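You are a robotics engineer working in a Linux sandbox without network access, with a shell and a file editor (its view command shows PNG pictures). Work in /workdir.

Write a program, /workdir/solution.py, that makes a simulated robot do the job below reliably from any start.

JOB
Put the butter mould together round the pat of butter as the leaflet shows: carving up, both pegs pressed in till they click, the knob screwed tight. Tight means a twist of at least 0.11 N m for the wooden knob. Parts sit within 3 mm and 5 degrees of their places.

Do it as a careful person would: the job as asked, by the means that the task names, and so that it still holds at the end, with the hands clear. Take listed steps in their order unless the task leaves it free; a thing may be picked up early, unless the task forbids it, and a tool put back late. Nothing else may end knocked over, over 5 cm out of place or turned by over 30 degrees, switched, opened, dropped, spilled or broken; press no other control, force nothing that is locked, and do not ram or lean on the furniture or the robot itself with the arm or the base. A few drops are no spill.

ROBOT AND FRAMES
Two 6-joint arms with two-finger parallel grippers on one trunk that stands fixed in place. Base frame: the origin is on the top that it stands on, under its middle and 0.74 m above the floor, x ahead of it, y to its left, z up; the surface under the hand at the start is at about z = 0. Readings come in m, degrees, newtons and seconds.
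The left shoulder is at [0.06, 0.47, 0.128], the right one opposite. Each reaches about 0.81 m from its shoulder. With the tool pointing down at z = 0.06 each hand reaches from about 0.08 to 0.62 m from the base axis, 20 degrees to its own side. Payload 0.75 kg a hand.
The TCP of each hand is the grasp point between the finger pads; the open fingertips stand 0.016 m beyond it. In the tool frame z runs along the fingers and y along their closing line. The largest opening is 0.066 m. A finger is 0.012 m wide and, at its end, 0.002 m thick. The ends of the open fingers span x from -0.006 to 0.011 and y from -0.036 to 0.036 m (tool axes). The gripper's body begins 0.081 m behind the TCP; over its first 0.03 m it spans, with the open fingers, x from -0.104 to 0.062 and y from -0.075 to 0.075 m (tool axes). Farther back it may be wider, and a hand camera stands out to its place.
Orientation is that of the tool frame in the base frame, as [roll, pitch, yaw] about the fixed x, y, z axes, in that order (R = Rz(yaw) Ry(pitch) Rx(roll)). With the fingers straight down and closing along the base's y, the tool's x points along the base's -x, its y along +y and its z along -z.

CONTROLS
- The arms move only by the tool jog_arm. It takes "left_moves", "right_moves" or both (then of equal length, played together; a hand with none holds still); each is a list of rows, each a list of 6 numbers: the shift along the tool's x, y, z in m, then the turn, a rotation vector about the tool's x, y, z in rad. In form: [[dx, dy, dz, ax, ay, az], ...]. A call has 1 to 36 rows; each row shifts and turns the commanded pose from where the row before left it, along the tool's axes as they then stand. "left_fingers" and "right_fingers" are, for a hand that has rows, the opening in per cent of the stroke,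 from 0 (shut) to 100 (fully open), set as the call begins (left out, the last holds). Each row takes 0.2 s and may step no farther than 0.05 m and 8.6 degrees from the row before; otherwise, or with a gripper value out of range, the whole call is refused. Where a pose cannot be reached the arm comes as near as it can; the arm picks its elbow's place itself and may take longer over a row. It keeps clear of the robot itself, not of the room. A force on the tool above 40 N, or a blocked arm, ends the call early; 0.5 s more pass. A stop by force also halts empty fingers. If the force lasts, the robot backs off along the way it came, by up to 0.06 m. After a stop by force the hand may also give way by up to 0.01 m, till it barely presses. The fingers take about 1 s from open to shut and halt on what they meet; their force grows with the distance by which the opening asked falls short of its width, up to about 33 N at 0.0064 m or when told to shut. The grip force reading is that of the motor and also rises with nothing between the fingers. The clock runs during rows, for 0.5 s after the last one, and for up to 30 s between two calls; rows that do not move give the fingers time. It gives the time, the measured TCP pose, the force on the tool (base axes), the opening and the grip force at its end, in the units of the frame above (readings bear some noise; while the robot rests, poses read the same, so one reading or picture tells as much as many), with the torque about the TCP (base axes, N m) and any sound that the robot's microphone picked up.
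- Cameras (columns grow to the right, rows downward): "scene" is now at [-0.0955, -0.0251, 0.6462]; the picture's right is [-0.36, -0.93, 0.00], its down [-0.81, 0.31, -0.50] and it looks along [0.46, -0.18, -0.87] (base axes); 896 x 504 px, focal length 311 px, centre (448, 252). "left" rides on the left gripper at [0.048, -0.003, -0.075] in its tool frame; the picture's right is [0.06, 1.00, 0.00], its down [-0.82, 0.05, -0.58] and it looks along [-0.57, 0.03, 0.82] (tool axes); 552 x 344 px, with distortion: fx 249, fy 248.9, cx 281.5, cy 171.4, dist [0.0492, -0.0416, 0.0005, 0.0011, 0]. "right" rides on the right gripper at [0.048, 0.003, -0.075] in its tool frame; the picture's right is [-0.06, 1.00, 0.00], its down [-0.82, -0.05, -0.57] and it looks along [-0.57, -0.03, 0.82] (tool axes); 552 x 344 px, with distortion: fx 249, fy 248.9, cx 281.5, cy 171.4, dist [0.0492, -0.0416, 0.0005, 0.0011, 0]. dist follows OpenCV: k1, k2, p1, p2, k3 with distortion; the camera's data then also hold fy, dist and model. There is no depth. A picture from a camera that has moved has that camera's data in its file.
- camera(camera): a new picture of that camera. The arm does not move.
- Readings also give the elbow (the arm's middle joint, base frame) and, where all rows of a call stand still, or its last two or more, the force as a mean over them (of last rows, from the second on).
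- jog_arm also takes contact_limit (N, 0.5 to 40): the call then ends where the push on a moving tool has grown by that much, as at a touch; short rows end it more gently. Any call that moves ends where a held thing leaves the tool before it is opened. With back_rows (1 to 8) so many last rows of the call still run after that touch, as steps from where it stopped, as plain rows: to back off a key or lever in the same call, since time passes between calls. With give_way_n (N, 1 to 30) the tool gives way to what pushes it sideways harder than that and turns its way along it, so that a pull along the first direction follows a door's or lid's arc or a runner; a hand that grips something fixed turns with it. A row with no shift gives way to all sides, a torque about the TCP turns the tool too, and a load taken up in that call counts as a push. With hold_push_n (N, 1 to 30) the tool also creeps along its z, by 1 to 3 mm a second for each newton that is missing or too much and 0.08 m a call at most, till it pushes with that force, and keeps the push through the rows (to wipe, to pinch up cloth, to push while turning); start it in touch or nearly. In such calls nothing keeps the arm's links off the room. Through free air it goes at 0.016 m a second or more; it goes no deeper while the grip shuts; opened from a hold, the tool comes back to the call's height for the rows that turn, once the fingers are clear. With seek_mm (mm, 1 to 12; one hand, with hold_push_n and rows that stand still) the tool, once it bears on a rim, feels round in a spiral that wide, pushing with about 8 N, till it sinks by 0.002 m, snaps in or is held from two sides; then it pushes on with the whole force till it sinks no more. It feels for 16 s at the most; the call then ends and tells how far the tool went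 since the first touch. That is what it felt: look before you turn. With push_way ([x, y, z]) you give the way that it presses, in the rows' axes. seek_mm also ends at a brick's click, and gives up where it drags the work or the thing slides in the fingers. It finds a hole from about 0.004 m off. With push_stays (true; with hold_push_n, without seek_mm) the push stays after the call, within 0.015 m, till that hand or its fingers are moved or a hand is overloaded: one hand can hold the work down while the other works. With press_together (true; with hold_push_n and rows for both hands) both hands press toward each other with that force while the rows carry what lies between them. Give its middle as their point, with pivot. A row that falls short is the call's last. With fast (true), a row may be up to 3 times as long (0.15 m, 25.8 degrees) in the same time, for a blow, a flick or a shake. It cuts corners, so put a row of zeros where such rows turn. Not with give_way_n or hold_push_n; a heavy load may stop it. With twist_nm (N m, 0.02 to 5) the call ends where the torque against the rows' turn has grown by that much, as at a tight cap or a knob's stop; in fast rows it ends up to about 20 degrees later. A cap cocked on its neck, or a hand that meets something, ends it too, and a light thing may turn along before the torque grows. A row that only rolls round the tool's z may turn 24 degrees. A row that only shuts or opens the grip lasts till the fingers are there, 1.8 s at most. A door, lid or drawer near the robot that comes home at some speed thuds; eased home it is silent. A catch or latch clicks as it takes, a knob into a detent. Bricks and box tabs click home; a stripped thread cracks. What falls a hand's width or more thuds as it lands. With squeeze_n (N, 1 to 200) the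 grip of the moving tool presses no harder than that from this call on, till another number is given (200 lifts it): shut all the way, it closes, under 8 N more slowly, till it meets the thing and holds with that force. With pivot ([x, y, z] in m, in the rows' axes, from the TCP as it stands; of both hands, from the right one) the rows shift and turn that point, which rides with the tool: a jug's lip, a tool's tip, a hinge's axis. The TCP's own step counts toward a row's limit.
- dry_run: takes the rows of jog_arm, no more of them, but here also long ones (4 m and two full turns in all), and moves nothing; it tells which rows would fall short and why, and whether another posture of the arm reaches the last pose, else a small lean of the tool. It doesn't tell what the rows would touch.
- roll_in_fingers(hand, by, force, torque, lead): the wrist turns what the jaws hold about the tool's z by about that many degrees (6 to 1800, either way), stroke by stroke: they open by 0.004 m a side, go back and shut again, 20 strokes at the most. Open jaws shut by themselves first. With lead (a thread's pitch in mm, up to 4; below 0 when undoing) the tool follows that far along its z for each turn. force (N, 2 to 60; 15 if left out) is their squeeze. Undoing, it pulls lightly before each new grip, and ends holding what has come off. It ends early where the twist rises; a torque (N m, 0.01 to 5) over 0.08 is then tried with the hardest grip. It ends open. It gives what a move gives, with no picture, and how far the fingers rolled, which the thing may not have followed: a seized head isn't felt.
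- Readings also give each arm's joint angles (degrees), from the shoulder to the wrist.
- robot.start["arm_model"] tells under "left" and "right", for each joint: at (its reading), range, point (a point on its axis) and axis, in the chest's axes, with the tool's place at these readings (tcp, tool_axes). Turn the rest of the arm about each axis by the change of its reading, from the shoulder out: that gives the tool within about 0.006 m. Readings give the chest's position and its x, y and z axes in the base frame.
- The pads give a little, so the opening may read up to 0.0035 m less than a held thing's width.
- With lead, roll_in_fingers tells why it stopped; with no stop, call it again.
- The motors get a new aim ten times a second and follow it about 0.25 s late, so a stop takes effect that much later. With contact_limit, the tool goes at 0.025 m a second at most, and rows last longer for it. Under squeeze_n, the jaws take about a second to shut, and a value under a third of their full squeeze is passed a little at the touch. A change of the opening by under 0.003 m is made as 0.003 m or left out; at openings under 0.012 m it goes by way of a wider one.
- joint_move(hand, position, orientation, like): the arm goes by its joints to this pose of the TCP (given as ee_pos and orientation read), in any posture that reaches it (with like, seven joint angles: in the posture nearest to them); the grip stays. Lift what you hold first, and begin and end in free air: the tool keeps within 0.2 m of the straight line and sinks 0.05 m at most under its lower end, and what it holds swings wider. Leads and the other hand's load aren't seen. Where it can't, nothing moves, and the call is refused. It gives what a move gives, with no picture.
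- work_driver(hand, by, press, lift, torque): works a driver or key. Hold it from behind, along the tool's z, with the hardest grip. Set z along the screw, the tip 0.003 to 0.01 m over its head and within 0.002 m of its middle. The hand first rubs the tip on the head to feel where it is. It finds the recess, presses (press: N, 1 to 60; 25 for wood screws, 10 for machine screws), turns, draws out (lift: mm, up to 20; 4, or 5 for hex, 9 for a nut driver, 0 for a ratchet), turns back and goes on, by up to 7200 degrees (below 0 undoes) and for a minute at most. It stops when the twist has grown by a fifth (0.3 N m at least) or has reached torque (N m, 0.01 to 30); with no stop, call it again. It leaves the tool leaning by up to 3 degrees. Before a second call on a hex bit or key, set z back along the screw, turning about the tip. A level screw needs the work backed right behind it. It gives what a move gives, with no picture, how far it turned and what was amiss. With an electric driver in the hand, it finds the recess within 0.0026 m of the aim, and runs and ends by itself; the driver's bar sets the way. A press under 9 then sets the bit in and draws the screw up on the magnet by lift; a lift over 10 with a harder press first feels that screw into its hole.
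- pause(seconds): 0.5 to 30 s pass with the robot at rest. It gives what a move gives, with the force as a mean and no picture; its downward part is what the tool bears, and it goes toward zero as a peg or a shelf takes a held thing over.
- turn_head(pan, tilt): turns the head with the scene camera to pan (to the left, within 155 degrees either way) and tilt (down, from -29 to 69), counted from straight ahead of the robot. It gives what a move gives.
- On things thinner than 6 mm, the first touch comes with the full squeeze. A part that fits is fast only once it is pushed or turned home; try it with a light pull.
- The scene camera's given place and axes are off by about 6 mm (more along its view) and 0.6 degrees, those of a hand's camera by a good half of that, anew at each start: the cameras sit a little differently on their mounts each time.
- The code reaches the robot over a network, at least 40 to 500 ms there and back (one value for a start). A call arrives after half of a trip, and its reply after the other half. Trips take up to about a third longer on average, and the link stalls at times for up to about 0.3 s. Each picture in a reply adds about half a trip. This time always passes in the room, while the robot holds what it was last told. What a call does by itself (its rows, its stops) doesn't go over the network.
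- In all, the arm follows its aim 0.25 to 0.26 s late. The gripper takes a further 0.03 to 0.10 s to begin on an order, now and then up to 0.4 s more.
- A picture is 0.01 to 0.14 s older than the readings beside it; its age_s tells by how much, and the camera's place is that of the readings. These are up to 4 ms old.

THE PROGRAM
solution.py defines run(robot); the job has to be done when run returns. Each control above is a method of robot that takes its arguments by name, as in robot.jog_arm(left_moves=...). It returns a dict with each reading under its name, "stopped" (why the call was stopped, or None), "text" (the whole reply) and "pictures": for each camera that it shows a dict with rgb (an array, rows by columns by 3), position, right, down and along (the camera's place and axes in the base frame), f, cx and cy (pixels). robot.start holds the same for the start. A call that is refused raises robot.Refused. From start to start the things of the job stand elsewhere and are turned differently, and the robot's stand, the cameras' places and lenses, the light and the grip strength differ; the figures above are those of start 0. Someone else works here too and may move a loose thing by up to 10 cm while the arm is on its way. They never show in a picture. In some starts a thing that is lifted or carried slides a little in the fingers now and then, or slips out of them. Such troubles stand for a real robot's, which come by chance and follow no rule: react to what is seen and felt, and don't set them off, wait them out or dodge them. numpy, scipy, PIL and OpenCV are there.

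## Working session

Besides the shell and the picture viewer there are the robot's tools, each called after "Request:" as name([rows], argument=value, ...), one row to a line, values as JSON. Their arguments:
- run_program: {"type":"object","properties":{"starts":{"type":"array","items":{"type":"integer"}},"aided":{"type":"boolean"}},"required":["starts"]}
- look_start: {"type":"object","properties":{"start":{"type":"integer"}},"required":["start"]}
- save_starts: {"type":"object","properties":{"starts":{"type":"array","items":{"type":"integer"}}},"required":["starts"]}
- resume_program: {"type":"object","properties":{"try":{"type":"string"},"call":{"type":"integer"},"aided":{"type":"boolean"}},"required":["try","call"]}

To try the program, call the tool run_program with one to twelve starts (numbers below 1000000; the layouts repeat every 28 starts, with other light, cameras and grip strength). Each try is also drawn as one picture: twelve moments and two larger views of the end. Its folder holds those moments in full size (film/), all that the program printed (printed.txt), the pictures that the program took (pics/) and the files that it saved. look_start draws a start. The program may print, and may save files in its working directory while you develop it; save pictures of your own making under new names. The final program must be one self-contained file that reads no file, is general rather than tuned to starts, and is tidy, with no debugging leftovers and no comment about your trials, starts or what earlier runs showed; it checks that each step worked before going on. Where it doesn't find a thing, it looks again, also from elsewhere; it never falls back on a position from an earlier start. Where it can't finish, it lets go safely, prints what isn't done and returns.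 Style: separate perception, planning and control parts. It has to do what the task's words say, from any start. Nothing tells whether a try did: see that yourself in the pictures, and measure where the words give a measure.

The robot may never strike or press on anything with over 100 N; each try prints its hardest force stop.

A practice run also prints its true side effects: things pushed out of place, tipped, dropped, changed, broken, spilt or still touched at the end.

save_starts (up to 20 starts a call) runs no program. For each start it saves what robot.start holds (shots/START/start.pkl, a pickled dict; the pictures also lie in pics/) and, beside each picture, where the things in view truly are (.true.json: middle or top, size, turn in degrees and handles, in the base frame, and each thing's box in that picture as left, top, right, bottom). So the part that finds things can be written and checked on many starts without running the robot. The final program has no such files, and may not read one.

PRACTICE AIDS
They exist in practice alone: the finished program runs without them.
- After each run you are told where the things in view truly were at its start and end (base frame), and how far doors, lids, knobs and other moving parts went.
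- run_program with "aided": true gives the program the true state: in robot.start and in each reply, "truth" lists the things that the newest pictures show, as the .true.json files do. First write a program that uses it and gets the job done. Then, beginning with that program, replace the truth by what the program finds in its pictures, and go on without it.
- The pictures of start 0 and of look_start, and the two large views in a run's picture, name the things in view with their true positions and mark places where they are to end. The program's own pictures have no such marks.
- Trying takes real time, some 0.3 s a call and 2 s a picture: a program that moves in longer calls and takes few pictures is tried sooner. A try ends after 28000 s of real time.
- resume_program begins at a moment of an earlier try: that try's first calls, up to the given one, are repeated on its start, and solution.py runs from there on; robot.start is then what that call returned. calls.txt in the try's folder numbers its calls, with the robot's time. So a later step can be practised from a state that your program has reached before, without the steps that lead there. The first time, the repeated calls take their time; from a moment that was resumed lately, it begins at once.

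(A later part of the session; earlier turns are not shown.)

Request:
run_program(starts=[164,176,177,178,179,180,181,182,183,184,185,186], aided=true)

```text
start 164: the program ran to its end; ended at 1546 s after 752 calls; force stops 0; side effects: none; picture: runs/062_start164/film.png
truly, at the start (base frame, m): butter mould base middle [0.315, 0.09, 0.022], turned -90.0 degrees; carved print block middle [0.217, 0.341, 0.016], turned -107.0 degrees; butter pat middle [0.528, 0.037, 0.032], turned 80.0 degrees; grooved side board middle [0.423, -0.145, 0.052], turned -90.0 degrees; grooved side board middle [0.487, -0.145, 0.052], turned -90.0 degrees; end board middle [0.295, -0.071, 0.043], turned -90.0 degrees; end board middle [0.295, -0.119, 0.043], turned -90.0 degrees; clamp yoke middle [0.191, 0.006, 0.017], turned 172.0 degrees; clamp yoke middle [0.28, -0.351, 0.008], turned 94.0 degrees; press plate middle [0.48, 0.29, 0.022], turned -90.0 degrees; locking peg middle [0.465, 0.118, 0.06], turned -90.0 degrees; locking peg middle [0.465, 0.062, 0.06], turned -90.0 degrees; wooden knob middle [0.358, 0.481, 0.028], turned 157.0 degrees; work board middle [0.38, 0.09, 0.024], turned -90.0 degrees; butter mould leaflet middle [0.645, 0.36, 0.133], turned -90.0 degrees
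truly, at the end (base frame, m): butter mould base middle [0.315, 0.09, 0.022], turned -90.0 degrees; carved print block middle [0.315, 0.091, 0.034], turned -90.0 degrees; grooved side board middle [0.279, 0.091, 0.058], turned -91.0 degrees; grooved side board middle [0.351, 0.09, 0.058], turned 89.0 degrees; end board middle [0.315, 0.145, 0.063], turned 89.0 degrees; end board middle [0.315, 0.036, 0.063], turned -91.0 degrees; clamp yoke middle [0.316, 0.164, 0.083], turned -91.0 degrees; clamp yoke middle [0.314, 0.018, 0.083], turned 89.0 degrees; press plate middle [0.315, 0.09, 0.09], turned -92.0 degrees; locking peg middle [0.316, 0.164, 0.068], turned -100.0 degrees; locking peg middle [0.315, 0.018, 0.068], turned -122.0 degrees; wooden knob middle [0.315, 0.09, 0.11], turned 59.0 degrees; butter mould leaflet middle [0.645, 0.36, 0.133], turned -90.0 degrees
Mishap: the butter does not sit in its place.
ALL DONE
[last call 752 real 1357]

start 176: the program ran to its end; ended at 1319 s after 733 calls; force stops 0; side effects: none; picture: runs/062_start176/film.png
truly, at the start (base frame, m): butter mould base middle [0.315, -0.06, 0.022], turned -90.0 degrees; carved print block middle [0.249, 0.189, 0.018], turned -148.0 degrees; butter pat middle [0.38, 0.14, 0.034], turned -90.0 degrees; grooved side board middle [0.423, -0.295, 0.052], turned -90.0 degrees; grooved side board middle [0.487, -0.295, 0.052], turned -90.0 degrees; end board middle [0.295, -0.221, 0.043], turned -90.0 degrees; end board middle [0.295, -0.269, 0.043], turned -90.0 degrees; clamp yoke middle [0.209, -0.334, 0.023], turned 81.0 degrees; clamp yoke middle [0.228, -0.415, 0.023], turned 101.0 degrees; press plate middle [0.48, 0.14, 0.022], turned -90.0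 degrees; locking peg middle [0.465, -0.032, 0.06], turned -90.0 degrees; locking peg middle [0.465, -0.088, 0.06], turned -90.0 degrees; wooden knob middle [0.307, 0.349, 0.028], turned 174.0 degrees; work board middle [0.38, -0.06, 0.024], turned -90.0 degrees; butter mould leaflet middle [0.645, 0.21, 0.133], turned -90.0 degrees
truly, at the end (base frame, m): butter mould base middle [0.315, -0.059, 0.022], turned -90.0 degrees; grooved side board middle [0.278, -0.058, 0.058], turned -91.0 degrees; grooved side board middle [0.351, -0.059, 0.058], turned 89.0 degrees; end board middle [0.316, -0.004, 0.063], turned -90.0 degrees; end board middle [0.314, -0.112, 0.063], turned -90.0 degrees; clamp yoke middle [0.315, 0.014, 0.083], turned -91.0 degrees; clamp yoke middle [0.314, -0.132, 0.083], turned 89.0 degrees; press plate middle [0.314, -0.058, 0.09], turned 88.0 degrees; locking peg middle [0.315, 0.014, 0.068], turned -77.0 degrees; locking peg middle [0.314, -0.132, 0.068], turned -79.0 degrees; wooden knob middle [0.314, -0.058, 0.11], turned -23.0 degrees
ALL DONE
[last call 733 real 1301]

start 177: the program ran to its end; ended at 1418 s after 736 calls; force stops 0; side effects: none; picture: runs/062_start177/film.png
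truly, at the start (base frame, m): butter mould base middle [0.313, -0.079, 0.022], turned -11.0 degrees; carved print block middle [0.195, 0.176, 0.014], turned -55.0 degrees; butter pat middle [0.372, 0.075, 0.034], turned -78.0 degrees; grooved side board middle [0.423, -0.295, 0.052], turned -90.0 degrees; grooved side board middle [0.487, -0.295, 0.052], turned -90.0 degrees; end board middle [0.295, -0.221, 0.043], turned -90.0 degrees; end board middle [0.295, -0.269, 0.043], turned -90.0 degrees; clamp yoke middle [0.297, -0.386, 0.029], turned 70.0 degrees; clamp yoke middle [0.186, -0.27, 0.017], turned -159.0 degrees; press plate middle [0.479, 0.074, 0.022], turned -28.0 degrees; locking peg middle [0.465, -0.032, 0.06], turned -90.0 degrees; locking peg middle [0.465, -0.088, 0.06], turned -90.0 degrees; wooden knob middle [0.357, 0.355, 0.028], turned 21.0 degrees; work board middle [0.38, -0.06, 0.024], turned -90.0 degrees; butter mould leaflet middle [0.65, 0.201, 0.133], turned -91.0 degrees
truly, at the end (base frame, m): butter mould base middle [0.312, -0.077, 0.022], turned -11.0 degrees; grooved side board middle [0.32, -0.041, 0.058], turned 168.0 degrees; grooved side board middle [0.305, -0.112, 0.058], turned -12.0 degrees; end board middle [0.366, -0.087, 0.063], turned -12.0 degrees; end board middle [0.259, -0.065, 0.063], turned -12.0 degrees; clamp yoke middle [0.241, -0.061, 0.083], turned 168.0 degrees; clamp yoke middle [0.384, -0.092, 0.083], turned 168.0 degrees; press plate middle [0.313, -0.077, 0.09], turned 167.0 degrees; locking peg middle [0.384, -0.091, 0.068], turned -79.0 degrees; locking peg middle [0.241, -0.062, 0.068], turned -57.0 degrees; wooden knob middle [0.313, -0.077, 0.11], turned 172.0 degrees
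ALL DONE
[last call 736 real 1411]

start 178: the program ran to its end; ended at 1327 s after 723 calls; force stops 0; side effects: none; picture: runs/062_start178/film.png
truly, at the start (base frame, m): butter mould base middle [0.313, -0.041, 0.022], turned -19.0 degrees; carved print block middle [0.288, 0.377, 0.018], turned -53.0 degrees; butter pat middle [0.375, 0.184, 0.034], turned -91.0 degrees; grooved side board middle [0.414, -0.251, 0.052], turned -91.0 degrees; grooved side board middle [0.478, -0.252, 0.052], turned -91.0 degrees; end board middle [0.287, -0.176, 0.043], turned -91.0 degrees; end board middle [0.286, -0.224, 0.043], turned -91.0 degrees; clamp yoke middle [0.267, -0.42, 0.023], turned 54.0 degrees; clamp yoke middle [0.219, -0.202, 0.029], turned -2.0 degrees; press plate middle [0.475, 0.183, 0.022], turned -91.0 degrees; locking peg middle [0.459, 0.012, 0.06], turned -91.0 degrees; locking peg middle [0.458, -0.044, 0.06], turned -91.0 degrees; wooden knob middle [0.358, 0.283, 0.028], turned 72.0 degrees; work board middle [0.373, -0.016, 0.024], turned -91.0 degrees; butter mould leaflet middle [0.645, 0.26, 0.133], turned -90.0 degrees
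truly, at the end (base frame, m): butter mould base middle [0.312, -0.041, 0.022], turned -19.0 degrees; grooved side board middle [0.3, -0.076, 0.058], turned -19.0 degrees; grooved side board middle [0.324, -0.008, 0.058], turned 161.0 degrees; end board middle [0.363, -0.06, 0.063], turned -19.0 degrees; end board middle [0.261, -0.024, 0.063], turned -19.0 degrees; clamp yoke middle [0.381, -0.066, 0.083], turned 161.0 degrees; clamp yoke middle [0.243, -0.018, 0.083], turned -19.0 degrees; press plate middle [0.312, -0.042, 0.09], turned 160.0 degrees; locking peg middle [0.381, -0.066, 0.068], turned -88.0 degrees; locking peg middle [0.243, -0.018, 0.068], turned -89.0 degrees; wooden knob middle [0.312, -0.042, 0.11], turned -82.0 degrees; butter mould leaflet middle [0.645, 0.26, 0.133], turned -90.0 degrees
ALL DONE
[last call 723 real 1329]

start 179: the program ran to its end; ended at 1435 s after 743 calls; force stops 0; side effects: none; picture: runs/062_start179/film.png
truly, at the start (base frame, m): butter mould base middle [0.255, -0.072, 0.022], turned -89.0 degrees; carved print block middle [0.15, 0.222, 0.015], turned 74.0 degrees; butter pat middle [0.318, 0.128, 0.034], turned -89.0 degrees; grooved side board middle [0.366, -0.306, 0.052], turned -89.0 degrees; grooved side board middle [0.43, -0.306, 0.052], turned -89.0 degrees; end board middle [0.237, -0.234, 0.043], turned -89.0 degrees; end board middle [0.238, -0.282, 0.043], turned -89.0 degrees; clamp yoke middle [0.211, -0.391, 0.029], turned 71.0 degrees; clamp yoke middle [0.134, -0.302, 0.008], turned -159.0 degrees; press plate middle [0.419, 0.107, 0.022], turned 117.0 degrees; locking peg middle [0.405, -0.043, 0.06], turned -89.0 degrees; locking peg middle [0.406,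 -0.099, 0.06], turned -89.0 degrees; wooden knob middle [0.335, 0.28, 0.028], turned 160.0 degrees; work board middle [0.32, -0.072, 0.024], turned -89.0 degrees; butter mould leaflet middle [0.595, 0.21, 0.133], turned -90.0 degrees
truly, at the end (base frame, m): butter mould base middle [0.254, -0.065, 0.022], turned -89.0 degrees; grooved side board middle [0.217, -0.065, 0.058], turned -89.0 degrees; grooved side board middle [0.29, -0.064, 0.058], turned 91.0 degrees; end board middle [0.253, -0.01, 0.063], turned -89.0 degrees; end board middle [0.254, -0.119, 0.063], turned -89.0 degrees; clamp yoke middle [0.254, -0.137, 0.083], turned 91.0 degrees; clamp yoke middle [0.252, 0.008, 0.083], turned 91.0 degrees; press plate middle [0.253, -0.065, 0.09], turned -91.0 degrees; locking peg middle [0.252, 0.008, 0.068], turned -78.0 degrees; locking peg middle [0.255, -0.138, 0.068], turned -118.0 degrees; wooden knob middle [0.253, -0.065, 0.11], turned 124.0 degrees; butter mould leaflet middle [0.595, 0.21, 0.133], turned -90.0 degrees
ALL DONE
[last call 743 real 1345]

start 180: the program ran to its end; ended at 1300 s after 709 calls; force stops 0; side effects: none; picture: runs/062_start180/film.png
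truly, at the start (base frame, m): butter mould base middle [0.257, 0.079, 0.022], turned -73.0 degrees; carved print block middle [0.224, 0.434, 0.018], turned -88.0 degrees; butter pat middle [0.33, 0.29, 0.034], turned -90.0 degrees; grooved side board middle [0.373, -0.145, 0.052], turned -90.0 degrees; grooved side board middle [0.437, -0.145, 0.052], turned -90.0 degrees; end board middle [0.245, -0.071, 0.043], turned -90.0 degrees; end board middle [0.245, -0.119, 0.043], turned -90.0 degrees; clamp yoke middle [0.144, -0.188, 0.023], turned 59.0 degrees; clamp yoke middle [0.164, -0.293, 0.023], turned -21.0 degrees; press plate middle [0.433, 0.214, 0.022], turned 73.0 degrees; locking peg middle [0.415, 0.118, 0.06], turned -90.0 degrees; locking peg middle [0.415, 0.062, 0.06], turned -90.0 degrees; wooden knob middle [0.409, 0.429, 0.028], turned 48.0 degrees; work board middle [0.33, 0.09, 0.024], turned -90.0 degrees; butter mould leaflet middle [0.599, 0.349, 0.133], turned -91.0 degrees
truly, at the end (base frame, m): butter mould base middle [0.259, 0.076, 0.022], turned -73.0 degrees; carved print block middle [0.258, 0.076, 0.034], turned -73.0 degrees; butter pat middle [0.257, 0.076, 0.06], turned -73.0 degrees; grooved side board middle [0.224, 0.065, 0.058], turned -73.0 degrees; grooved side board middle [0.293, 0.086, 0.058], turned 107.0 degrees; end board middle [0.243, 0.128, 0.063], turned 107.0 degrees; end board middle [0.275, 0.024, 0.063], turned -73.0 degrees; clamp yoke middle [0.238, 0.146, 0.083], turned 107.0 degrees; clamp yoke middle [0.28, 0.006, 0.083], turned -73.0 degrees; press plate middle [0.259, 0.076, 0.09], turned 105.0 degrees; locking peg middle [0.237, 0.145, 0.068], turned -141.0 degrees; locking peg middle [0.28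, 0.006, 0.068], turned -104.0 degrees; wooden knob middle [0.259, 0.076, 0.11], turned -81.0 degrees; butter mould leaflet middle [0.599, 0.349, 0.133], turned -91.0 degrees
ALL DONE
[last call 709 real 1310]

start 181: the program ran to its end; ended at 1900 s after 1056 calls; force stops 0; side effects: none; picture: runs/062_start181/film.png
truly, at the start (base frame, m): butter mould base middle [0.315, 0.003, 0.022], turned 1.0 degrees; carved print block middle [0.212, 0.2, 0.016], turned -166.0 degrees; butter pat middle [0.343, 0.12, 0.033], turned 5.0 degrees; grooved side board middle [0.423, -0.245, 0.052], turned -90.0 degrees; grooved side board middle [0.487, -0.245, 0.052], turned -90.0 degrees; end board middle [0.295, -0.171, 0.043], turned -90.0 degrees; end board middle [0.295, -0.219, 0.043], turned -90.0 degrees; clamp yoke middle [0.221, -0.369, 0.023], turned -12.0 degrees; clamp yoke middle [0.184, -0.177, 0.023], turned -111.0 degrees; press plate middle [0.48, 0.19, 0.022], turned -90.0 degrees; locking peg middle [0.465, 0.018, 0.06], turned -90.0 degrees; locking peg middle [0.465, -0.038, 0.06], turned -90.0 degrees; wooden knob middle [0.307, 0.252, 0.028], turned -147.0 degrees; work board middle [0.38, -0.01, 0.024], turned -90.0 degrees; butter mould leaflet middle [0.645, 0.26, 0.133], turned -90.0 degrees
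truly, at the end (base frame, m): butter mould base middle [0.312, 0.004, 0.022], turned 2.0 degrees; grooved side board middle [0.311, 0.04, 0.058], turned -178.0 degrees; grooved side board middle [0.313, -0.032, 0.058], turned 1.0 degrees; end board middle [0.367, 0.006, 0.063], turned 1.0 degrees; end board middle [0.258, 0.003, 0.063], turned 1.0 degrees; clamp yoke middle [0.277, 0.583, 0.008], turned -106.0 degrees; clamp yoke middle [0.24, 0.002, 0.083], turned -178.0 degrees; press plate middle [0.312, 0.004, 0.09], turned 1.0 degrees; locking peg middle [0.385, 0.007, 0.068], turned -107.0 degrees; locking peg middle [0.239, 0.002, 0.069], turned -67.0 degrees; wooden knob middle [0.312, 0.004, 0.11], turned 114.0 degrees; butter mould leaflet middle [0.645, 0.26, 0.133], turned -90.0 degrees
Mishap: the right arm was stopped: stopped in row 8 (right hand): the held thing left the tool; the commanded pose is now the measured one.
Mishap: the end does not sit in its place.
Mishap: the peg finds no way in.
Mishap: something is in the way of the left arm.
Mishap: the peg does not click.
ALL DONE
[last call 1056 real 1808]

start 182: the program ran to its end; ended at 1310 s after 694 calls; force stops 0; side effects: none; picture: runs/062_start182/film.png
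truly, at the start (base frame, m): butter mould base middle [0.265, -0.06, 0.022], turned -90.0 degrees; carved print block middle [0.178, 0.197, 0.018], turned -161.0 degrees; butter pat middle [0.33, 0.14, 0.034], turned -90.0 degrees; grooved side board middle [0.373, -0.295, 0.052], turned -90.0 degrees; grooved side board middle [0.437, -0.295, 0.052], turned -90.0 degrees; end board middle [0.245, -0.221, 0.043], turned -90.0 degrees; end board middle [0.245, -0.269, 0.043], turned -90.0 degrees; clamp yoke middle [0.187, -0.33, 0.023], turned -77.0 degrees; clamp yoke middle [0.225, -0.478, 0.023], turned -49.0 degrees; press plate middle [0.437, 0.077, 0.022], turned 85.0 degrees; locking peg middle [0.415, -0.032, 0.06], turned -90.0 degrees; locking peg middle [0.415, -0.088, 0.06], turned -90.0 degrees; wooden knob middle [0.351, 0.243, 0.028], turned 51.0 degrees; work board middle [0.33, -0.06, 0.024], turned -90.0 degrees; butter mould leaflet middle [0.603, 0.192, 0.133], turned -91.0 degrees
truly, at the end (base frame, m): butter mould base middle [0.265, -0.063, 0.022], turned -90.0 degrees; grooved side board middle [0.228, -0.064, 0.058], turned -90.0 degrees; grooved side board middle [0.301, -0.064, 0.058], turned 90.0 degrees; end board middle [0.264, -0.009, 0.063], turned -90.0 degrees; end board middle [0.264, -0.118, 0.063], turned -90.0 degrees; clamp yoke middle [0.264, -0.136, 0.083], turned -90.0 degrees; clamp yoke middle [0.265, 0.01, 0.083], turned 90.0 degrees; press plate middle [0.265, -0.064, 0.09], turned -92.0 degrees; locking peg middle [0.264, 0.009, 0.068], turned -99.0 degrees; locking peg middle [0.265, -0.137, 0.068], turned -99.0 degrees; wooden knob middle [0.265, -0.064, 0.11], turned -8.0 degrees; butter mould leaflet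 middle [0.603, 0.192, 0.133], turned -91.0 degrees
ALL DONE
[last call 694 real 1231]

start 183: the program ran to its end; ended at 1767 s after 782 calls; force stops 0; side effects: none; picture: runs/062_start183/film.png
truly, at the start (base frame, m): butter mould base middle [0.31, -0.045, 0.022], turned -90.0 degrees; carved print block middle [0.233, 0.231, 0.018], turned -121.0 degrees; butter pat middle [0.377, 0.155, 0.034], turned -90.0 degrees; grooved side board middle [0.417, -0.28, 0.052], turned -90.0 degrees; grooved side board middle [0.481, -0.281, 0.052], turned -90.0 degrees; end board middle [0.29, -0.206, 0.043], turned -90.0 degrees; end board middle [0.289, -0.254, 0.043], turned -90.0 degrees; clamp yoke middle [0.195, -0.366, 0.023], turned -115.0 degrees; clamp yoke middle [0.169, -0.111, 0.008], turned -48.0 degrees; press plate middle [0.473, 0.119, 0.022], turned 127.0 degrees; locking peg middle [0.461, -0.018, 0.06], turned -90.0 degrees; locking peg middle [0.46, -0.074, 0.06], turned -90.0 degrees; wooden knob middle [0.337, 0.245, 0.028], turned -94.0 degrees; work board middle [0.375, -0.045, 0.024], turned -90.0 degrees; butter mould leaflet middle [0.645, 0.21, 0.133], turned -90.0 degrees
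truly, at the end (base frame, m): butter mould base middle [0.31, -0.045, 0.022], turned -90.0 degrees; grooved side board middle [0.275, -0.044, 0.058], turned -90.0 degrees; grooved side board middle [0.346, -0.045, 0.058], turned 90.0 degrees; end board middle [0.31, 0.009, 0.063], turned -90.0 degrees; end board middle [0.31, -0.099, 0.063], turned -90.0 degrees; clamp yoke middle [0.31, -0.118, 0.083], turned -90.0 degrees; clamp yoke middle [0.311, 0.028, 0.083], turned 90.0 degrees; press plate middle [0.31, -0.044, 0.09], turned 90.0 degrees; locking peg middle [0.31, 0.028, 0.068], turned -80.0 degrees; locking peg middle [0.31, -0.118, 0.068], turned -78.0 degrees; wooden knob middle [0.337, 0.245, 0.028], turned -94.0 degrees
Mishap: the left arm was stopped: stopped in row 8 (left hand): the held thing left the tool; the commanded pose is now the measured one.
Mishap: the hands cannot bring the plate to its place.
Mishap: the hands cannot bring the plate to its place.
Mishap: the plate is nowhere to be seen.
Mishap: the plate is nowhere to be seen.
Mishap: the plate is nowhere to be seen.
Mishap: the plate is nowhere to be seen.
Mishap: the plate is nowhere to be seen.
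Mishap: the plate is nowhere to be seen.
EXC Trouble('too many mishaps') ['persist:2691']
[last call 782 real 1507]

start 184: the program ran to its end; ended at 1360 s after 731 calls; force stops 0; side effects: none; picture: runs/062_start184/film.png
truly, at the start (base frame, m): butter mould base middle [0.31, -0.045, 0.022], turned -91.0 degrees; carved print block middle [0.238, 0.222, 0.018], turned 101.0 degrees; butter pat middle [0.385, 0.132, 0.034], turned -78.0 degrees; grooved side board middle [0.416, -0.281, 0.052], turned -91.0 degrees; grooved side board middle [0.48, -0.281, 0.052], turned -91.0 degrees; end board middle [0.289, -0.205, 0.043], turned -91.0 degrees; end board middle [0.288, -0.253, 0.043], turned -91.0 degrees; clamp yoke middle [0.202, -0.313, 0.023], turned 92.0 degrees; clamp yoke middle [0.194, -0.136, 0.023], turned 142.0 degrees; press plate middle [0.477, 0.154, 0.022], turned -91.0 degrees; locking peg middle [0.461, -0.018, 0.06], turned -91.0 degrees; locking peg middle [0.46, -0.074, 0.06], turned -91.0 degrees; wooden knob middle [0.443, 0.323, 0.028], turned -24.0 degrees; work board middle [0.375, -0.045, 0.024], turned -91.0 degrees; butter mould leaflet middle [0.645, 0.21, 0.133], turned -90.0 degrees
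truly, at the end (base frame, m): butter mould base middle [0.311, -0.046, 0.022], turned -90.0 degrees; grooved side board middle [0.275, -0.046, 0.058], turned -91.0 degrees; grooved side board middle [0.347, -0.047, 0.058], turned 89.0 degrees; end board middle [0.311, 0.008, 0.063], turned -91.0 degrees; end board middle [0.309, -0.101, 0.063], turned -91.0 degrees; clamp yoke middle [0.312, 0.026, 0.083], turned -91.0 degrees; clamp yoke middle [0.309, -0.119, 0.083], turned 89.0 degrees; press plate middle [0.31, -0.047, 0.09], turned 88.0 degrees; locking peg middle [0.311, 0.026, 0.068], turned -80.0 degrees; locking peg middle [0.31, -0.12, 0.068], turned -80.0 degrees; wooden knob middle [0.31, -0.047, 0.11], turned 177.0 degrees
ALL DONE
[last call 731 real 1324]

start 185: the program ran to its end; ended at 1258 s after 723 calls; force stops 0; side effects: none; picture: runs/062_start185/film.png
truly, at the start (base frame, m): butter mould base middle [0.315, 0.083, 0.022], turned 18.0 degrees; carved print block middle [0.11, 0.188, 0.006], turned 23.0 degrees; butter pat middle [0.38, 0.24, 0.034], turned -90.0 degrees; grooved side board middle [0.423, -0.195, 0.052], turned -90.0 degrees; grooved side board middle [0.487, -0.195, 0.052], turned -90.0 degrees; end board middle [0.295, -0.121, 0.043], turned -90.0 degrees; end board middle [0.295, -0.169, 0.043], turned -90.0 degrees; clamp yoke middle [0.193, -0.228, 0.023], turned 124.0 degrees; clamp yoke middle [0.25, -0.344, 0.023], turned 171.0 degrees; press plate middle [0.48, 0.24, 0.022], turned -90.0 degrees; locking peg middle [0.465, 0.068, 0.06], turned -90.0 degrees; locking peg middle [0.465, 0.012, 0.06], turned -90.0 degrees; wooden knob middle [0.371, 0.35, 0.028], turned -117.0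 degrees; work board middle [0.38, 0.04, 0.024], turned -90.0 degrees; butter mould leaflet middle [0.645, 0.31, 0.133], turned -90.0 degrees
truly, at the end (base frame, m): butter mould base middle [0.315, 0.083, 0.022], turned 18.0 degrees; butter pat middle [0.315, 0.084, 0.06], turned 18.0 degrees; grooved side board middle [0.326, 0.049, 0.058], turned 17.0 degrees; grooved side board middle [0.304, 0.118, 0.058], turned -163.0 degrees; end board middle [0.366, 0.1, 0.063], turned -162.0 degrees; end board middle [0.263, 0.068, 0.063], turned 18.0 degrees; clamp yoke middle [0.245, 0.062, 0.083], turned -163.0 degrees; clamp yoke middle [0.384, 0.105, 0.083], turned -163.0 degrees; press plate middle [0.314, 0.083, 0.09], turned 16.0 degrees; locking peg middle [0.245, 0.061, 0.068], turned -114.0 degrees; locking peg middle [0.384, 0.106, 0.068], turned -94.0 degrees; wooden knob middle [0.314, 0.083, 0.11], turned 149.0 degrees; butter mould leaflet middle [0.645, 0.31, 0.133], turned -90.0 degrees
Mishap: the side cannot be put in as it is held.
ALL DONE
[last call 723 real 1245]

start 186: the program ran to its end; ended at 1262 s after 701 calls; force stops 0; side effects: none; picture: runs/062_start186/film.png
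truly, at the start (base frame, m): butter mould base middle [0.265, -0.01, 0.022], turned -90.0 degrees; carved print block middle [0.152, 0.213, 0.014], turned -49.0 degrees; butter pat middle [0.279, 0.206, 0.034], turned -4.0 degrees; grooved side board middle [0.373, -0.245, 0.052], turned -90.0 degrees; grooved side board middle [0.437, -0.245, 0.052], turned -90.0 degrees; end board middle [0.245, -0.171, 0.043], turned -90.0 degrees; end board middle [0.245, -0.219, 0.043], turned -90.0 degrees; clamp yoke middle [0.142, -0.297, 0.008], turned -166.0 degrees; clamp yoke middle [0.243, -0.365, 0.029], turned 151.0 degrees; press plate middle [0.433, 0.149, 0.022], turned 179.0 degrees; locking peg middle [0.415, 0.018, 0.06], turned -90.0 degrees; locking peg middle [0.415, -0.038, 0.06], turned -90.0 degrees; wooden knob middle [0.279, 0.336, 0.028], turned -173.0 degrees; work board middle [0.33, -0.01, 0.024], turned -90.0 degrees; butter mould leaflet middle [0.595, 0.26, 0.133], turned -90.0 degrees
truly, at the end (base frame, m): butter mould base middle [0.264, -0.01, 0.022], turned -90.0 degrees; grooved side board middle [0.228, -0.009, 0.058], turned -90.0 degrees; grooved side board middle [0.301, -0.01, 0.058], turned 89.0 degrees; end board middle [0.266, 0.045, 0.063], turned -90.0 degrees; end board middle [0.264, -0.064, 0.063], turned -90.0 degrees; clamp yoke middle [0.265, 0.064, 0.083], turned 90.0 degrees; clamp yoke middle [0.264, -0.083, 0.083], turned 90.0 degrees; press plate middle [0.264, -0.009, 0.09], turned -92.0 degrees; locking peg middle [0.264, 0.064, 0.068], turned -101.0 degrees; locking peg middle [0.264, -0.083, 0.068], turned -99.0 degrees; wooden knob middle [0.264, -0.009, 0.11], turned 80.0 degrees; butter mould leaflet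 middle [0.595, 0.26, 0.133], turned -90.0 degrees
ALL DONE
[last call 701 real 1240]
```

```bash
cd /workdir && grep -E "MISHAP|EVENT|SEATED|ROUTE|FOUND|DONE|find|hint|\[ck" runs/062_start181/dbg.txt | cut -c1-190; echo; grep -E "MISHAP|EVENT|SEATED|ROUTE|FOUND|DONE|find|hint|merits|\[ck" runs/062_start183/dbg.txt | cut -c1-220 | tail -50
```

```text
8 find base 1.32 [317.86  11.94  32.17   0.58  -0.19   1.25]
8 find butter 1.5 [346.57 129.92  51.96   1.75  -0.33   5.69]
8 find plate 1.32 [483.46 201.76  24.14   0.46  -0.75  90.92]
8 find block 1.32 [212.2  208.8   21.57  -0.72  -9.97  15.  ]
8 find yoke 0.99 [ 186.01 -169.09   40.39   -6.3    -4.81   69.96]
8 find yoke 0.75 [ 221.39 -363.59   40.19  -11.1    -8.67  172.27]
8 find knob 0.96 [308.   261.63  44.02   0.03  -0.48  -0.01]
51 [ck cal call 51 t=122 real 148 robot 49 cpu 27]
53 ROUTE block 1.89 left -1.00 False
90 SEATED block [ 0.75 -0.33 -0.25 -0.28  0.02 -0.04] [0.77 0.37 0.42]
90 DONE block
90 [ck s1 call 90 t=180 real 212 robot 85 cpu 36]
96 ROUTE butter 0.5 left -1.00 False
127 SEATED butter [ 0.3   0.13  1.01  0.29 -0.26  0.03] [0.31 0.16 1.36]
127 DONE butter
127 [ck s2 call 127 t=239 real 259 robot 117 cpu 43]
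133 ROUTE side 1.21 right -1.00 False
172 SEATED side [ 0.54 -0.19 -0.23  0.02 -0.02  0.23] [0.56 0.56 0.26]
172 DONE side
172 [ck s3 call 172 t=321 real 329 robot 167 cpu 52]
179 ROUTE side 6.62 right -0.64 False
191 EVENT jog_arm stopped in row 8 (right hand): the held thing left the tool; the commanded pose is now the measured one None
192 MISHAP the right arm was stopped: stopped in row 8 (right hand): the held thing left the tool; the commanded pose is now the measured one
199 hint side [ 440. -235.   40.]
220 FOUND side 0.83 [ 423.04 -245.14   87.86] [ 0. -0.  1.]
220 ROUTE side 8.0 right -0.64 False
275 SEATED side [ 0.02  0.39  0.01 -0.01 -0.07 -0.1 ] [0.03 0.55 0.13]
275 DONE side
275 [ck s4 call 275 t=560 real 600 robot 296 cpu 107]
281 ROUTE end 0.57 right -1.00 False
359 SEATED end [ 0.27 -5.26  8.07  1.72  0.32 -1.15] [0.97 5.36 9.12]
359 MISHAP the end does not sit in its place
368 ROUTE end 0.53 right -1.00 False
406 SEATED end [-0.31 -0.17  0.04 -0.08 -0.56  0.19] [0.42 0.18 0.13]
406 DONE end
406 [ck s5 call 406 t=765 real 796 robot 406 cpu 133]
412 ROUTE end 0.86 right -0.98 False
451 SEATED end [ 0.64  1.08  1.24  0.05  0.32 -0.13] [0.72 1.09 1.29]
451 DONE end
451 [ck s6 call 451 t=841 real 862 robot 447 cpu 143]
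457 ROUTE yoke 1.92 right -1.00 False
507 SEATED yoke [-0.56 -1.05 -0.05 -0.12  0.34 -0.07] [0.62 1.06 0.2 ]
507 DONE yoke
507 [ck s7 call 507 t=931 real 953 robot 506 cpu 158]
513 ROUTE yoke 3.19 right -0.98 False
575 SEATED yoke [-0.25 -0.39  0.29 -0.08  0.6   0.  ] [0.25 0.39 0.45]
575 DONE yoke
575 [ck s8 call 575 t=1037 real 1059 robot 578 cpu 175]
581 ROUTE peg 0.77 right -0.94 False
621 EVENT jog_arm None snap
624 SEATED peg [ 0.06 -1.4   0.55  0.16 -0.13  0.09] [0.08 1.42 0.59]
624 DONE peg
624 [ck s9 call 624 t=1123 real 1138 robot 634 cpu 186]
630 ROUTE peg 1.19 left -0.87 False
706 MISHAP the peg finds no way in
710 ROUTE peg 0.43 left -0.77 False
763 MISHAP something is in the way of the left arm
767 ROUTE peg 0.26 left -0.89 False
835 MISHAP the peg does not click
844 ROUTE peg 0.79 left -0.94 False
845 EVENT jog_arm None thud
890 EVENT jog_arm None snap
893 SEATED peg [-1.25  0.02  0.84  0.4  -0.46 -0.05] [1.26 0.03 0.95]
893 DONE peg
893 [ck s10 call 893 t=1567 real 1619 robot 1064 cpu 229]
899 ROUTE plate 3.48 left -1.00 False
935 SEATED plate [ 0.91 -0.53  2.34  0.39  0.08 -0.08] [0.95 0.6  2.61]
935 DONE plate
935 [ck s11 call 935 t=1635 real 1662 robot 1096 cpu 239]
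941 ROUTE knob 0.32 left -1.00 False
1040 EVENT jog_arm stopped in row 3 (right hand): the torque grew by the amount asked; the commanded pose is now the measured one None
1051 SEATED knob [ 0.29 -0.84 -2.63  0.27  0.33 -0.05] [0.31 0.85 2.76]
1051 DONE knob
1051 [ck s12 call 1051 t=1883 real 1804 robot 1227 cpu 250]
1056 [ck last call 1056 t=1900 real 1808 robot 1230 cpu 250]

387 ROUTE yoke 21.64 right 0.00 left -1.00 False
450 SEATED yoke [ 0.16  0.34  0.32 -0.03 -0.84 -0.29] [0.43 0.38 0.47]
450 DONE yoke
450 [ck s8 call 450 t=864 real 862 robot 482 cpu 125]
456 ROUTE peg 0.63 right -0.98 False
496 EVENT jog_arm None snap
499 SEATED peg [-1.05  0.99  0.72 -0.15 -0.25 -0.14] [1.07 1.01 0.78]
499 DONE peg
499 [ck s9 call 499 t=956 real 942 robot 539 cpu 134]
505 ROUTE peg 0.9 right -0.94 False
552 EVENT jog_arm None snap
555 SEATED peg [-1.01 -0.15  0.65 -0.03 -0.35  0.14] [1.03 0.17 0.7 ]
555 DONE peg
555 [ck s10 call 555 t=1059 real 1036 robot 611 cpu 145]
561 ROUTE plate 7.24 left -0.98 False
582 EVENT jog_arm stopped in row 8 (left hand): the held thing left the tool; the commanded pose is now the measured one None
583 MISHAP the left arm was stopped: stopped in row 8 (left hand): the held thing left the tool; the commanded pose is now the measured one
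593 hint plate [350. -70.  40.]
614 merits [0.4  0.29 0.23] [0.04 0.02 0.01]
614 FOUND plate 0.4 [309.55 -49.86  94.18] [0.08 0.1  0.99]
614 MISHAP the hands cannot bring the plate to its place
618 hint plate [345. -70.  40.]
639 merits [0.22 0.44 0.17] [ 0.02  0.04 -0.  ]
639 FOUND plate 0.44 [309.22 -46.83  92.89] [-0.   0.1  1. ]
639 MISHAP the hands cannot bring the plate to its place
643 hint plate [345. -70.  40.]
664 merits [0.39 0.22 0.2 ] [0.05 0.   0.02]
664 FOUND plate 0.39 [309.28 -45.97  92.7 ] [-0.    0.11  0.99]
664 MISHAP the plate is nowhere to be seen
668 hint plate [345. -20.  40.]
687 merits [0.37 0.35 0.16] [ 0.05  0.03 -0.01]
687 FOUND plate 0.37 [309.34 -46.03  91.88] [-0.01  0.13  0.99]
687 MISHAP the plate is nowhere to be seen
691 hint plate [390. -45.  40.]
710 merits [0.31 0.28 0.25] [0.04 0.05 0.05]
710 FOUND plate 0.31 [312.75 -43.64 108.42] [-0.01  0.29  0.96]
710 MISHAP the plate is nowhere to be seen
714 hint plate [ 385. -100.   40.]
733 merits [0.21 0.19 0.24] [0.07 0.04 0.05]
733 FOUND plate 0.24 [304.93 -47.59 110.49] [-0.07  0.53  0.85]
733 MISHAP the plate is nowhere to be seen
737 hint plate [300. -45.  40.]
757 merits [0.3  0.37 0.26] [0.07 0.07 0.08]
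757 FOUND plate 0.37 [307.47 -48.82 103.98] [ 0.01 -0.06  1.  ]
757 MISHAP the plate is nowhere to be seen
761 hint plate [ 335. -120.   40.]
782 merits [0.08 0.14 0.17] [-0.01 -0.01 -0.03]
782 FOUND plate 0.14 [309.46 -45.73  92.62] [-0.02  0.13  0.99]
782 MISHAP the plate is nowhere to be seen
782 [ck last call 782 t=1767 real 1507 robot 870 cpu 323]
```

View /workdir/runs/062_start181/film.png

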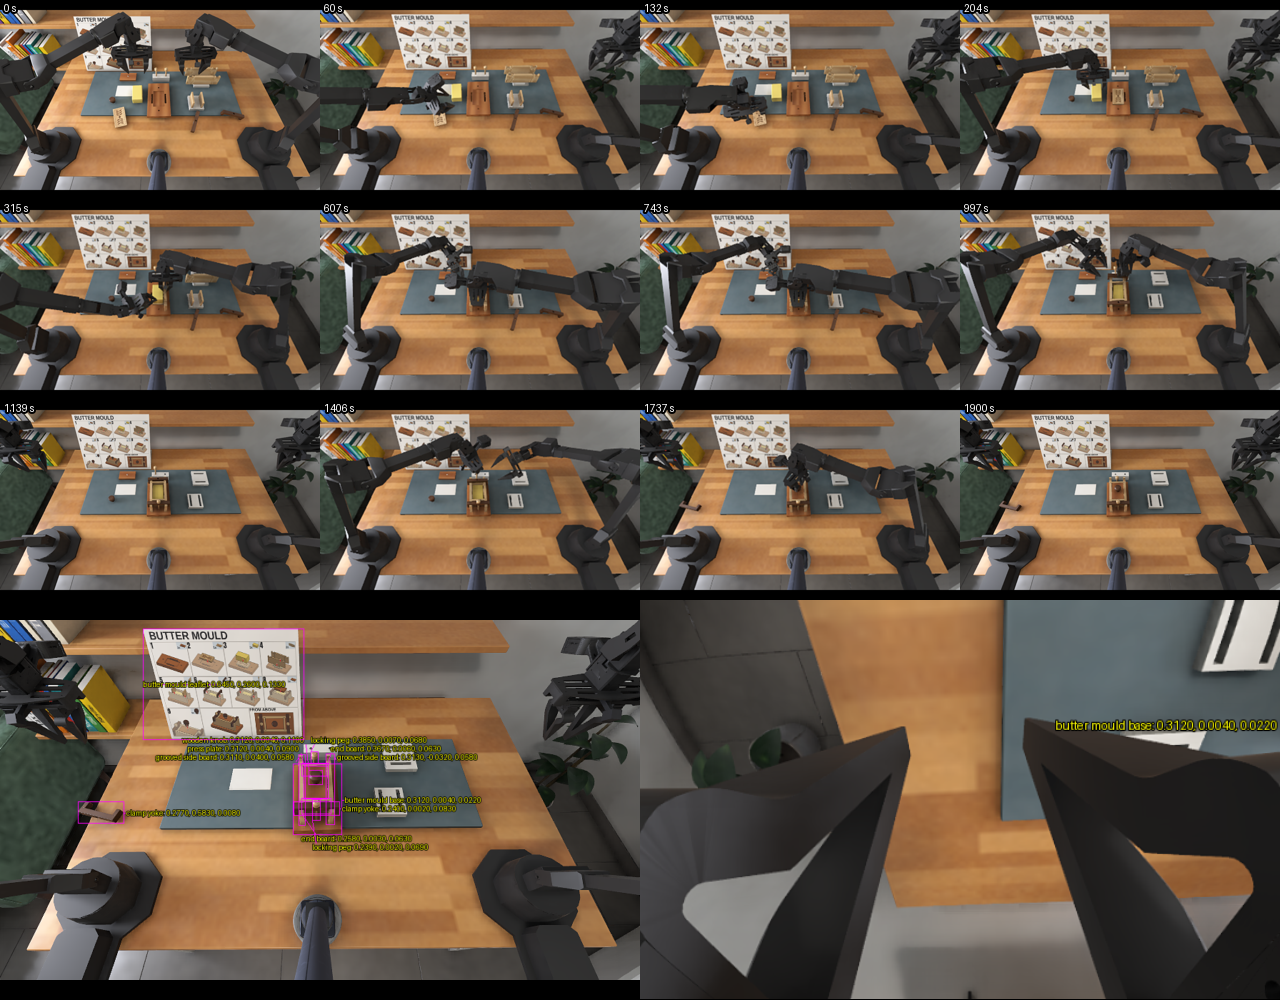

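```bash
cd /workdir && awk '$1>=624 && $1<=893' runs/062_start181/dbg.txt | grep -v -E "settle|anchored|fuse|confirm|watch| base " | cut -c1-170 | head -220
```

```text
624 fits 0.79/374 0.88/70 0.76/384 0.83/50
624 SEATED peg [ 0.06 -1.4   0.55  0.16 -0.13  0.09] [0.08 1.42 0.59]
624 DONE peg
624 [ck s9 call 624 t=1123 real 1138 robot 634 cpu 186]
630 ROUTE peg 1.19 left -0.87 False
633 spot peg 0.86 96 [-1.67  1.46 -0.62  0.46  0.43 -0.  ]
636 spot peg 0.87 100 [ 0.26 -1.07 -1.38  0.69  0.09 -0.06]
639 spot peg 0.85 101 [ 0.33 -0.14  0.12  0.09  0.06  0.01]
643 shut 16.6 miss [ 1.21 -0.63  1.5  -0.19 -0.11  0.19]
645 held 0.82 105 [ 0.04  0.89 -1.05  0.43 -0.84 -0.49]
651 fits 0.38/45 0.88/104 0.71/471 0.73/140
651 grip [ 0.02  0.06 -0.06 -0.07 -0.53  0.07]
651 stands [ 2.14 -3.77 97.01 -0.6  -0.27 -0.59]
654 fits 0.87/32 0.89/105 0.71/485 0.79/137
654 grip [ 0.06 -0.03 -0.09 -0.03  0.15 -0.  ]
654 stands [-0.42  1.62 86.81 -0.44 -0.21  0.48]
657 peg (0, 0) [-0.14 -0.16 73.75 -0.03 -0.   -0.  ] [-0.8  0.9 -1.3]
660 fits 0.86/109 0.86/77 0.73/475 0.76/91
660 grip [ 0.02 -0.09  0.04 -0.21 -0.72  0.13]
660 stands [ 0.94 -1.64 46.03 -0.09 -0.43  0.26]
663 peg (0, 0) [ 0.86 -1.95  9.97 -0.7  -0.43  0.05] [ 5.1 -6.3  3.8]
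666 fits 0.84/120 0.87/76 0.71/466 0.83/83
666 grip [-0.41 -0.06  0.27 -0.46  2.64  0.28]
666 stands [-0.18 -3.04 42.62  3.35  0.71 -0.25]
669 peg (0, 0) [ 1.16 -1.6   8.97 -0.76 -0.41  0.18] [-0.4  1.2  0.1]
672 fits 0.81/105 0.82/76 0.74/448 0.75/82
672 grip [-0.11  0.06 -0.04  0.23  0.63 -0.05]
672 stands [-0.12  0.03 43.89 -0.15  0.32  0.09]
676 peg (1, 0) [ 1.82 -3.8  12.69 -1.13 -0.81 -0.07] [ 2.1 -3.8  4.9]
679 fits 0.81/105 0.73/78 0.66/439 0.68/85
679 grip [-0.3   0.04  0.05  0.1   2.7  -0.16]
679 stands [-1.76 -1.45 44.4   2.39  1.82 -0.11]
682 peg (-1, 0) [-0.35 -2.03  8.7  -0.6  -0.5   0.11] [ 2.5 -3.4  2.1]
685 fits 0.83/102 0.90/76 0.75/455 0.78/84
685 grip [ 0.09 -0.02 -0.33 -0.07 -0.68  0.05]
685 stands [-0.54  1.   43.23 -0.52 -0.38  0.04]
687 peg (0, 1) [ 1.26 -1.96 12.94 -1.18 -0.8   0.28] [ 4.9 -7.7  7.3]
690 fits 0.82/103 0.74/79 0.67/457 0.74/85
690 grip [-0.21 -0.04 -0.14 -0.06  1.63  0.03]
690 stands [-2.13 -1.33 42.85  1.44  0.78  0.09]
694 peg (0, -1) [ 1.04 -3.29 13.01 -1.23 -0.79 -0.05] [ 4.7 -7.9  8.1]
697 fits 0.87/85 0.68/86 0.60/451 0.66/85
697 grip [-0.37  0.05  0.17  0.19  2.58 -0.15]
697 stands [-2.49 -1.29 44.28  2.39  2.25 -0.77]
701 peg (1, 1) [ 1.88 -2.58 12.74 -1.04 -0.85 -0.36] [ 4.4 -6.3  5.6]
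704 fits 0.73/86 0.74/80 0.63/425 0.67/86
704 grip [-0.31 -0.03  0.22 -0.07  1.71  0.07]
704 stands [-2.9  -2.15 43.78  1.49  0.9  -0.34]
706 peg (-1, -1) [ 0.07 -2.87 12.32 -0.97 -0.82 -0.22] [ 1.9 -4.3  5.3]
706 MISHAP the peg finds no way in
710 ROUTE peg 0.43 left -0.77 False
716 fits 0.00/0 0.87/84 0.73/480 0.69/139
716 grip [-0.48 -0.01  0.52  0.01  4.85  0.02]
716 stands [-2.28  4.81 97.17  4.15  2.08 -0.13]
719 fits 0.00/0 0.90/83 0.73/473 0.70/138
719 grip [-0.17 -0.08  0.29  0.02  2.42  0.11]
719 stands [-0.16 -1.12 90.92  2.03  0.64 -0.27]
723 peg (0, 0) [ 3.41 -0.14 81.49 -0.92 -0.89  0.28] [ 1.9 -2.8  4.7]
726 fits 0.00/0 0.90/83 0.74/454 0.66/140
726 grip [ 0.34  0.02 -0.61 -0.16 -3.94 -0.02]
726 stands [ 0.83 -4.25 87.24 -3.4  -1.89 -0.22]
730 peg (0, 0) [ 2.49 -0.63 80.07 -0.94 -0.72  0.22] [ 6.4 -6.6  4.4]
733 fits 0.00/0 0.89/86 0.71/479 0.73/137
733 grip [ 0.18 -0.04 -0.41 -0.31 -1.93  0.27]
733 stands [-3.04  5.7  81.78 -1.78 -1.09  0.51]
737 peg (1, 0) [ 2.77 -0.88 79.05 -0.56 -0.29 -0.09] [ 2.9 -2.1  3.1]
740 fits 0.00/0 0.86/85 0.69/478 0.71/141
740 grip [-0.46  0.04  0.65  0.2   3.86 -0.11]
740 stands [ 0.17 -2.5  88.12  3.33  2.22 -0.01]
744 peg (-1, 0) [ 2.22 -1.16 84.53 -1.16 -0.87  0.34] [ 2.6 -0.9  5.3]
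747 fits 0.00/0 0.86/86 0.73/496 0.68/136
747 grip [-0.19 -0.04  0.25 -0.1  -0.22  0.13]
747 stands [-0.42  2.28 85.08  0.37 -0.34 -0.09]
751 peg (0, 1) [ 3.94  1.51 80.4  -0.96 -0.59  0.4 ] [ 6.5 -5.4  4.9]
754 fits 0.00/0 0.89/91 0.72/482 0.59/139
754 grip [ 0.82  0.01 -1.38 -0.13 -7.31  0.04]
754 stands [ 2.52 -2.76 84.52 -6.32 -3.13 -0.62]
758 peg (0, -1) [ 2.62  0.68 75.69 -0.11 -0.44 -0.07] [ 0.4  1.9 -0.4]
761 fits 0.88/111 0.80/84 0.70/498 0.77/109
761 grip [  0.81  -0.05  -0.16  -0.82 -10.19   0.33]
761 stands [ 2.01  6.57 43.64 -8.97 -6.71  1.68]
763 MISHAP something is in the way of the left arm
767 ROUTE peg 0.26 left -0.89 False
773 fits 0.60/17 0.87/113 0.64/439 0.75/120
773 grip [-0.22  0.08  0.44  0.27  0.43  0.33]
773 stands [ 2.58 -1.99 96.99  0.23 -0.49  1.31]
776 fits 0.55/35 0.82/115 0.67/441 0.76/127
776 grip [ 0.29 -0.01 -0.48 -0.08 -1.35 -0.22]
776 stands [-1.02  0.38 88.16 -1.3  -0.32 -0.62]
780 peg (0, 0) [-0.02 -1.2  71.05 -0.02  0.    0.24] [ 3.  -3.1  0. ]
783 fits 0.53/156 0.76/80 0.64/455 0.75/72
783 grip [ 0.69 -0.04 -0.91  0.03 -4.43 -0.17]
783 stands [-3.08 -0.82 46.47 -3.57 -0.59 -1.53]
786 peg (0, 0) [ 1.48 -4.1  12.4  -1.2  -0.58  0.11] [ 5.8 -7.4  8.1]
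789 fits 0.45/164 0.75/84 0.59/447 0.41/88
789 grip [-0.54  0.    0.19  0.37  6.45 -0.  ]
789 stands [ 1.03  0.35 43.21  5.36  2.85  0.14]
792 peg (0, 0) [ 1.1  -0.4   7.64 -0.58 -0.28 -0.17] [ 0.5 -1.2  1.6]
801 press 9 [-2.2  3.2  1.7] [-2.24  3.44 -0.42  0.99  0.71 -0.22] 
802 press 12 [ 0.7 -1.6  3.8] [-3.84  4.31 -5.86  1.54  1.16 -0.27] 
803 press 15 [-2.3  3.4  3.7] [-4.35  5.5  -9.29  1.97  1.42 -0.27] 
804 press 18 [-1.4  3.1  9. ] [-4.36  5.49 -9.4   2.05  1.47 -0.27] 
805 press 21 [ 3.1 -3.5 11.5] [ -2.55   5.89 -10.32   2.14   1.53  -0.08] 
806 press 24 [ 3.7 -1.  11.3] [  1.75   8.89 -13.48   2.57   1.61   0.61] 
807 press 27 [ 5.7 -2.2 10.2] [  5.88  11.1  -17.64   2.86   1.71   1.15] 
808 press 30 [ 7.4 -4.1 13.1] [  6.1   11.2  -18.02   2.87   1.69   0.86] 
814 press 9 [ 1.7 -2.9  4. ] [-3.53  2.74 -2.42  0.9   0.87 -0.01] 
815 press 12 [-6.1  7.8  1.2] [-4.05  3.61 -5.87  1.5   1.25 -0.02] 
816 press 15 [ 0.6 -0.1  5.4] [-4.27  3.5  -6.5   1.63  1.23  0.12] 
817 press 18 [-1.5  2.9  8.3] [-4.45  3.41 -7.38  1.58  1.3  -0.02] 
818 press 21 [-0.6 -0.8 11.4] [-4.56  3.1  -7.79  1.52  1.6   0.34] 
819 press 24 [ 1.7 -2.8 15.1] [-4.57  2.68 -8.01  1.69  1.71  0.33] 
820 press 27 [ 0.1  0.9 16.4] [-4.78  2.87 -8.11  1.73  1.84  0.38] 
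821 press 30 [-0.5 -0.9 19.9] [-4.89  3.07 -8.22  1.81  1.9   0.48] 
827 press 9 [-0.9  1.5  1.8] [-2.02  2.55 -2.53  0.87  0.75  0.14] 
828 press 12 [-2.8  2.8  3.3] [-2.83  3.33 -6.98  1.38  1.07  0.14] 
829 press 15 [-4.5  6.1  4.6] [-3.06  4.11 -7.7   1.72  1.28  0.13] 
830 press 18 [-4.4  5.1  9.5] [-2.96  4.21 -8.01  1.67  1.37  0.38] 
831 press 21 [-1.9  1.5 11.4] [-3.04  4.31 -8.18  1.52  1.6   0.45] 
832 press 24 [-2.2  2.2 12.9] [-3.07  4.57 -8.21  1.86  1.81  0.43] 
833 press 27 [ 4.3 -5.1 21. ] [-3.27  4.36 -8.41  1.89  1.94  0.38] 
834 press 30 [-0.1  0.8 20.4] [-3.27  4.36 -8.51  1.84  2.02  0.54] 
835 MISHAP the peg does not click
844 ROUTE peg 0.79 left -0.94 False
845 EVENT jog_arm None thud
847 spot peg 0.65 64 [10.22 -7.01 -2.6  -1.14  3.28 -0.7 ]
850 spot peg 0.68 62 [-0.47 -0.1  -0.35  0.55 -0.63 -0.15]
854 spot peg 0.59 64 [ 0.23 -0.37 -0.35  0.53  0.35 -0.47]
856 shut 16.4 miss [-0.75  0.69 -0.39  0.1   0.08 -0.08]
858 held 0.86 113 [-0.73 -0.15 -1.22  0.16  6.61  0.02]
864 fits 0.92/100 0.87/113 0.77/448 0.79/129
864 grip [-0.19 -0.03  0.43 -0.06  0.33  0.  ]
864 stands [ 1.45 -4.95 97.29  0.63 -0.05 -0.36]
867 fits 0.92/147 0.85/113 0.75/442 0.87/128
867 grip [ 0.02 -0.   -0.09 -0.07 -0.06 -0.08]
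867 stands [ 0.71 -1.6  87.87  0.74 -0.03  0.2 ]
869 peg (0, 0) [ 0.64  0.   76.64 -0.02 -0.39 -0.1 ] [ 0.1 -0.6  0.3]
872 fits 0.82/244 0.84/74 0.74/453 0.81/82
872 grip [-0.29 -0.04  0.64 -0.07  0.25  0.19]
872 stands [-0.23  2.83 45.89 -0.46 -0.22 -0.12]
876 peg (0, 0) [ 0.81 -1.36  7.55 -0.22 -0.5   0.22] [ 1.6 -1.9  1.5]
887 press 9 [-2.4  0.7  7. ] [-0.3  -0.51  5.71 -0.07  0.02 -0.08] 
888 press 12 [ 1.2 -1.3 11.7] [-0.61  0.08  5.4   0.13  0.06 -0.09] 
889 press 15 [-2.1  2.6 12.9] [-0.62  0.46  4.38  0.3   0.2  -0.03] 
890 EVENT jog_arm None snap
890 press 18 [ 1.8 -0.4 14.7] [-0.93  0.74  0.43  0.76  0.48 -0.03] snap
893 fits 0.81/209 0.91/57 0.78/444 0.70/61
893 SEATED peg [-1.25  0.02  0.84  0.4  -0.46 -0.05] [1.26 0.03 0.95]
893 DONE peg
893 [ck s10 call 893 t=1567 real 1619 robot 1064 cpu 229]
```

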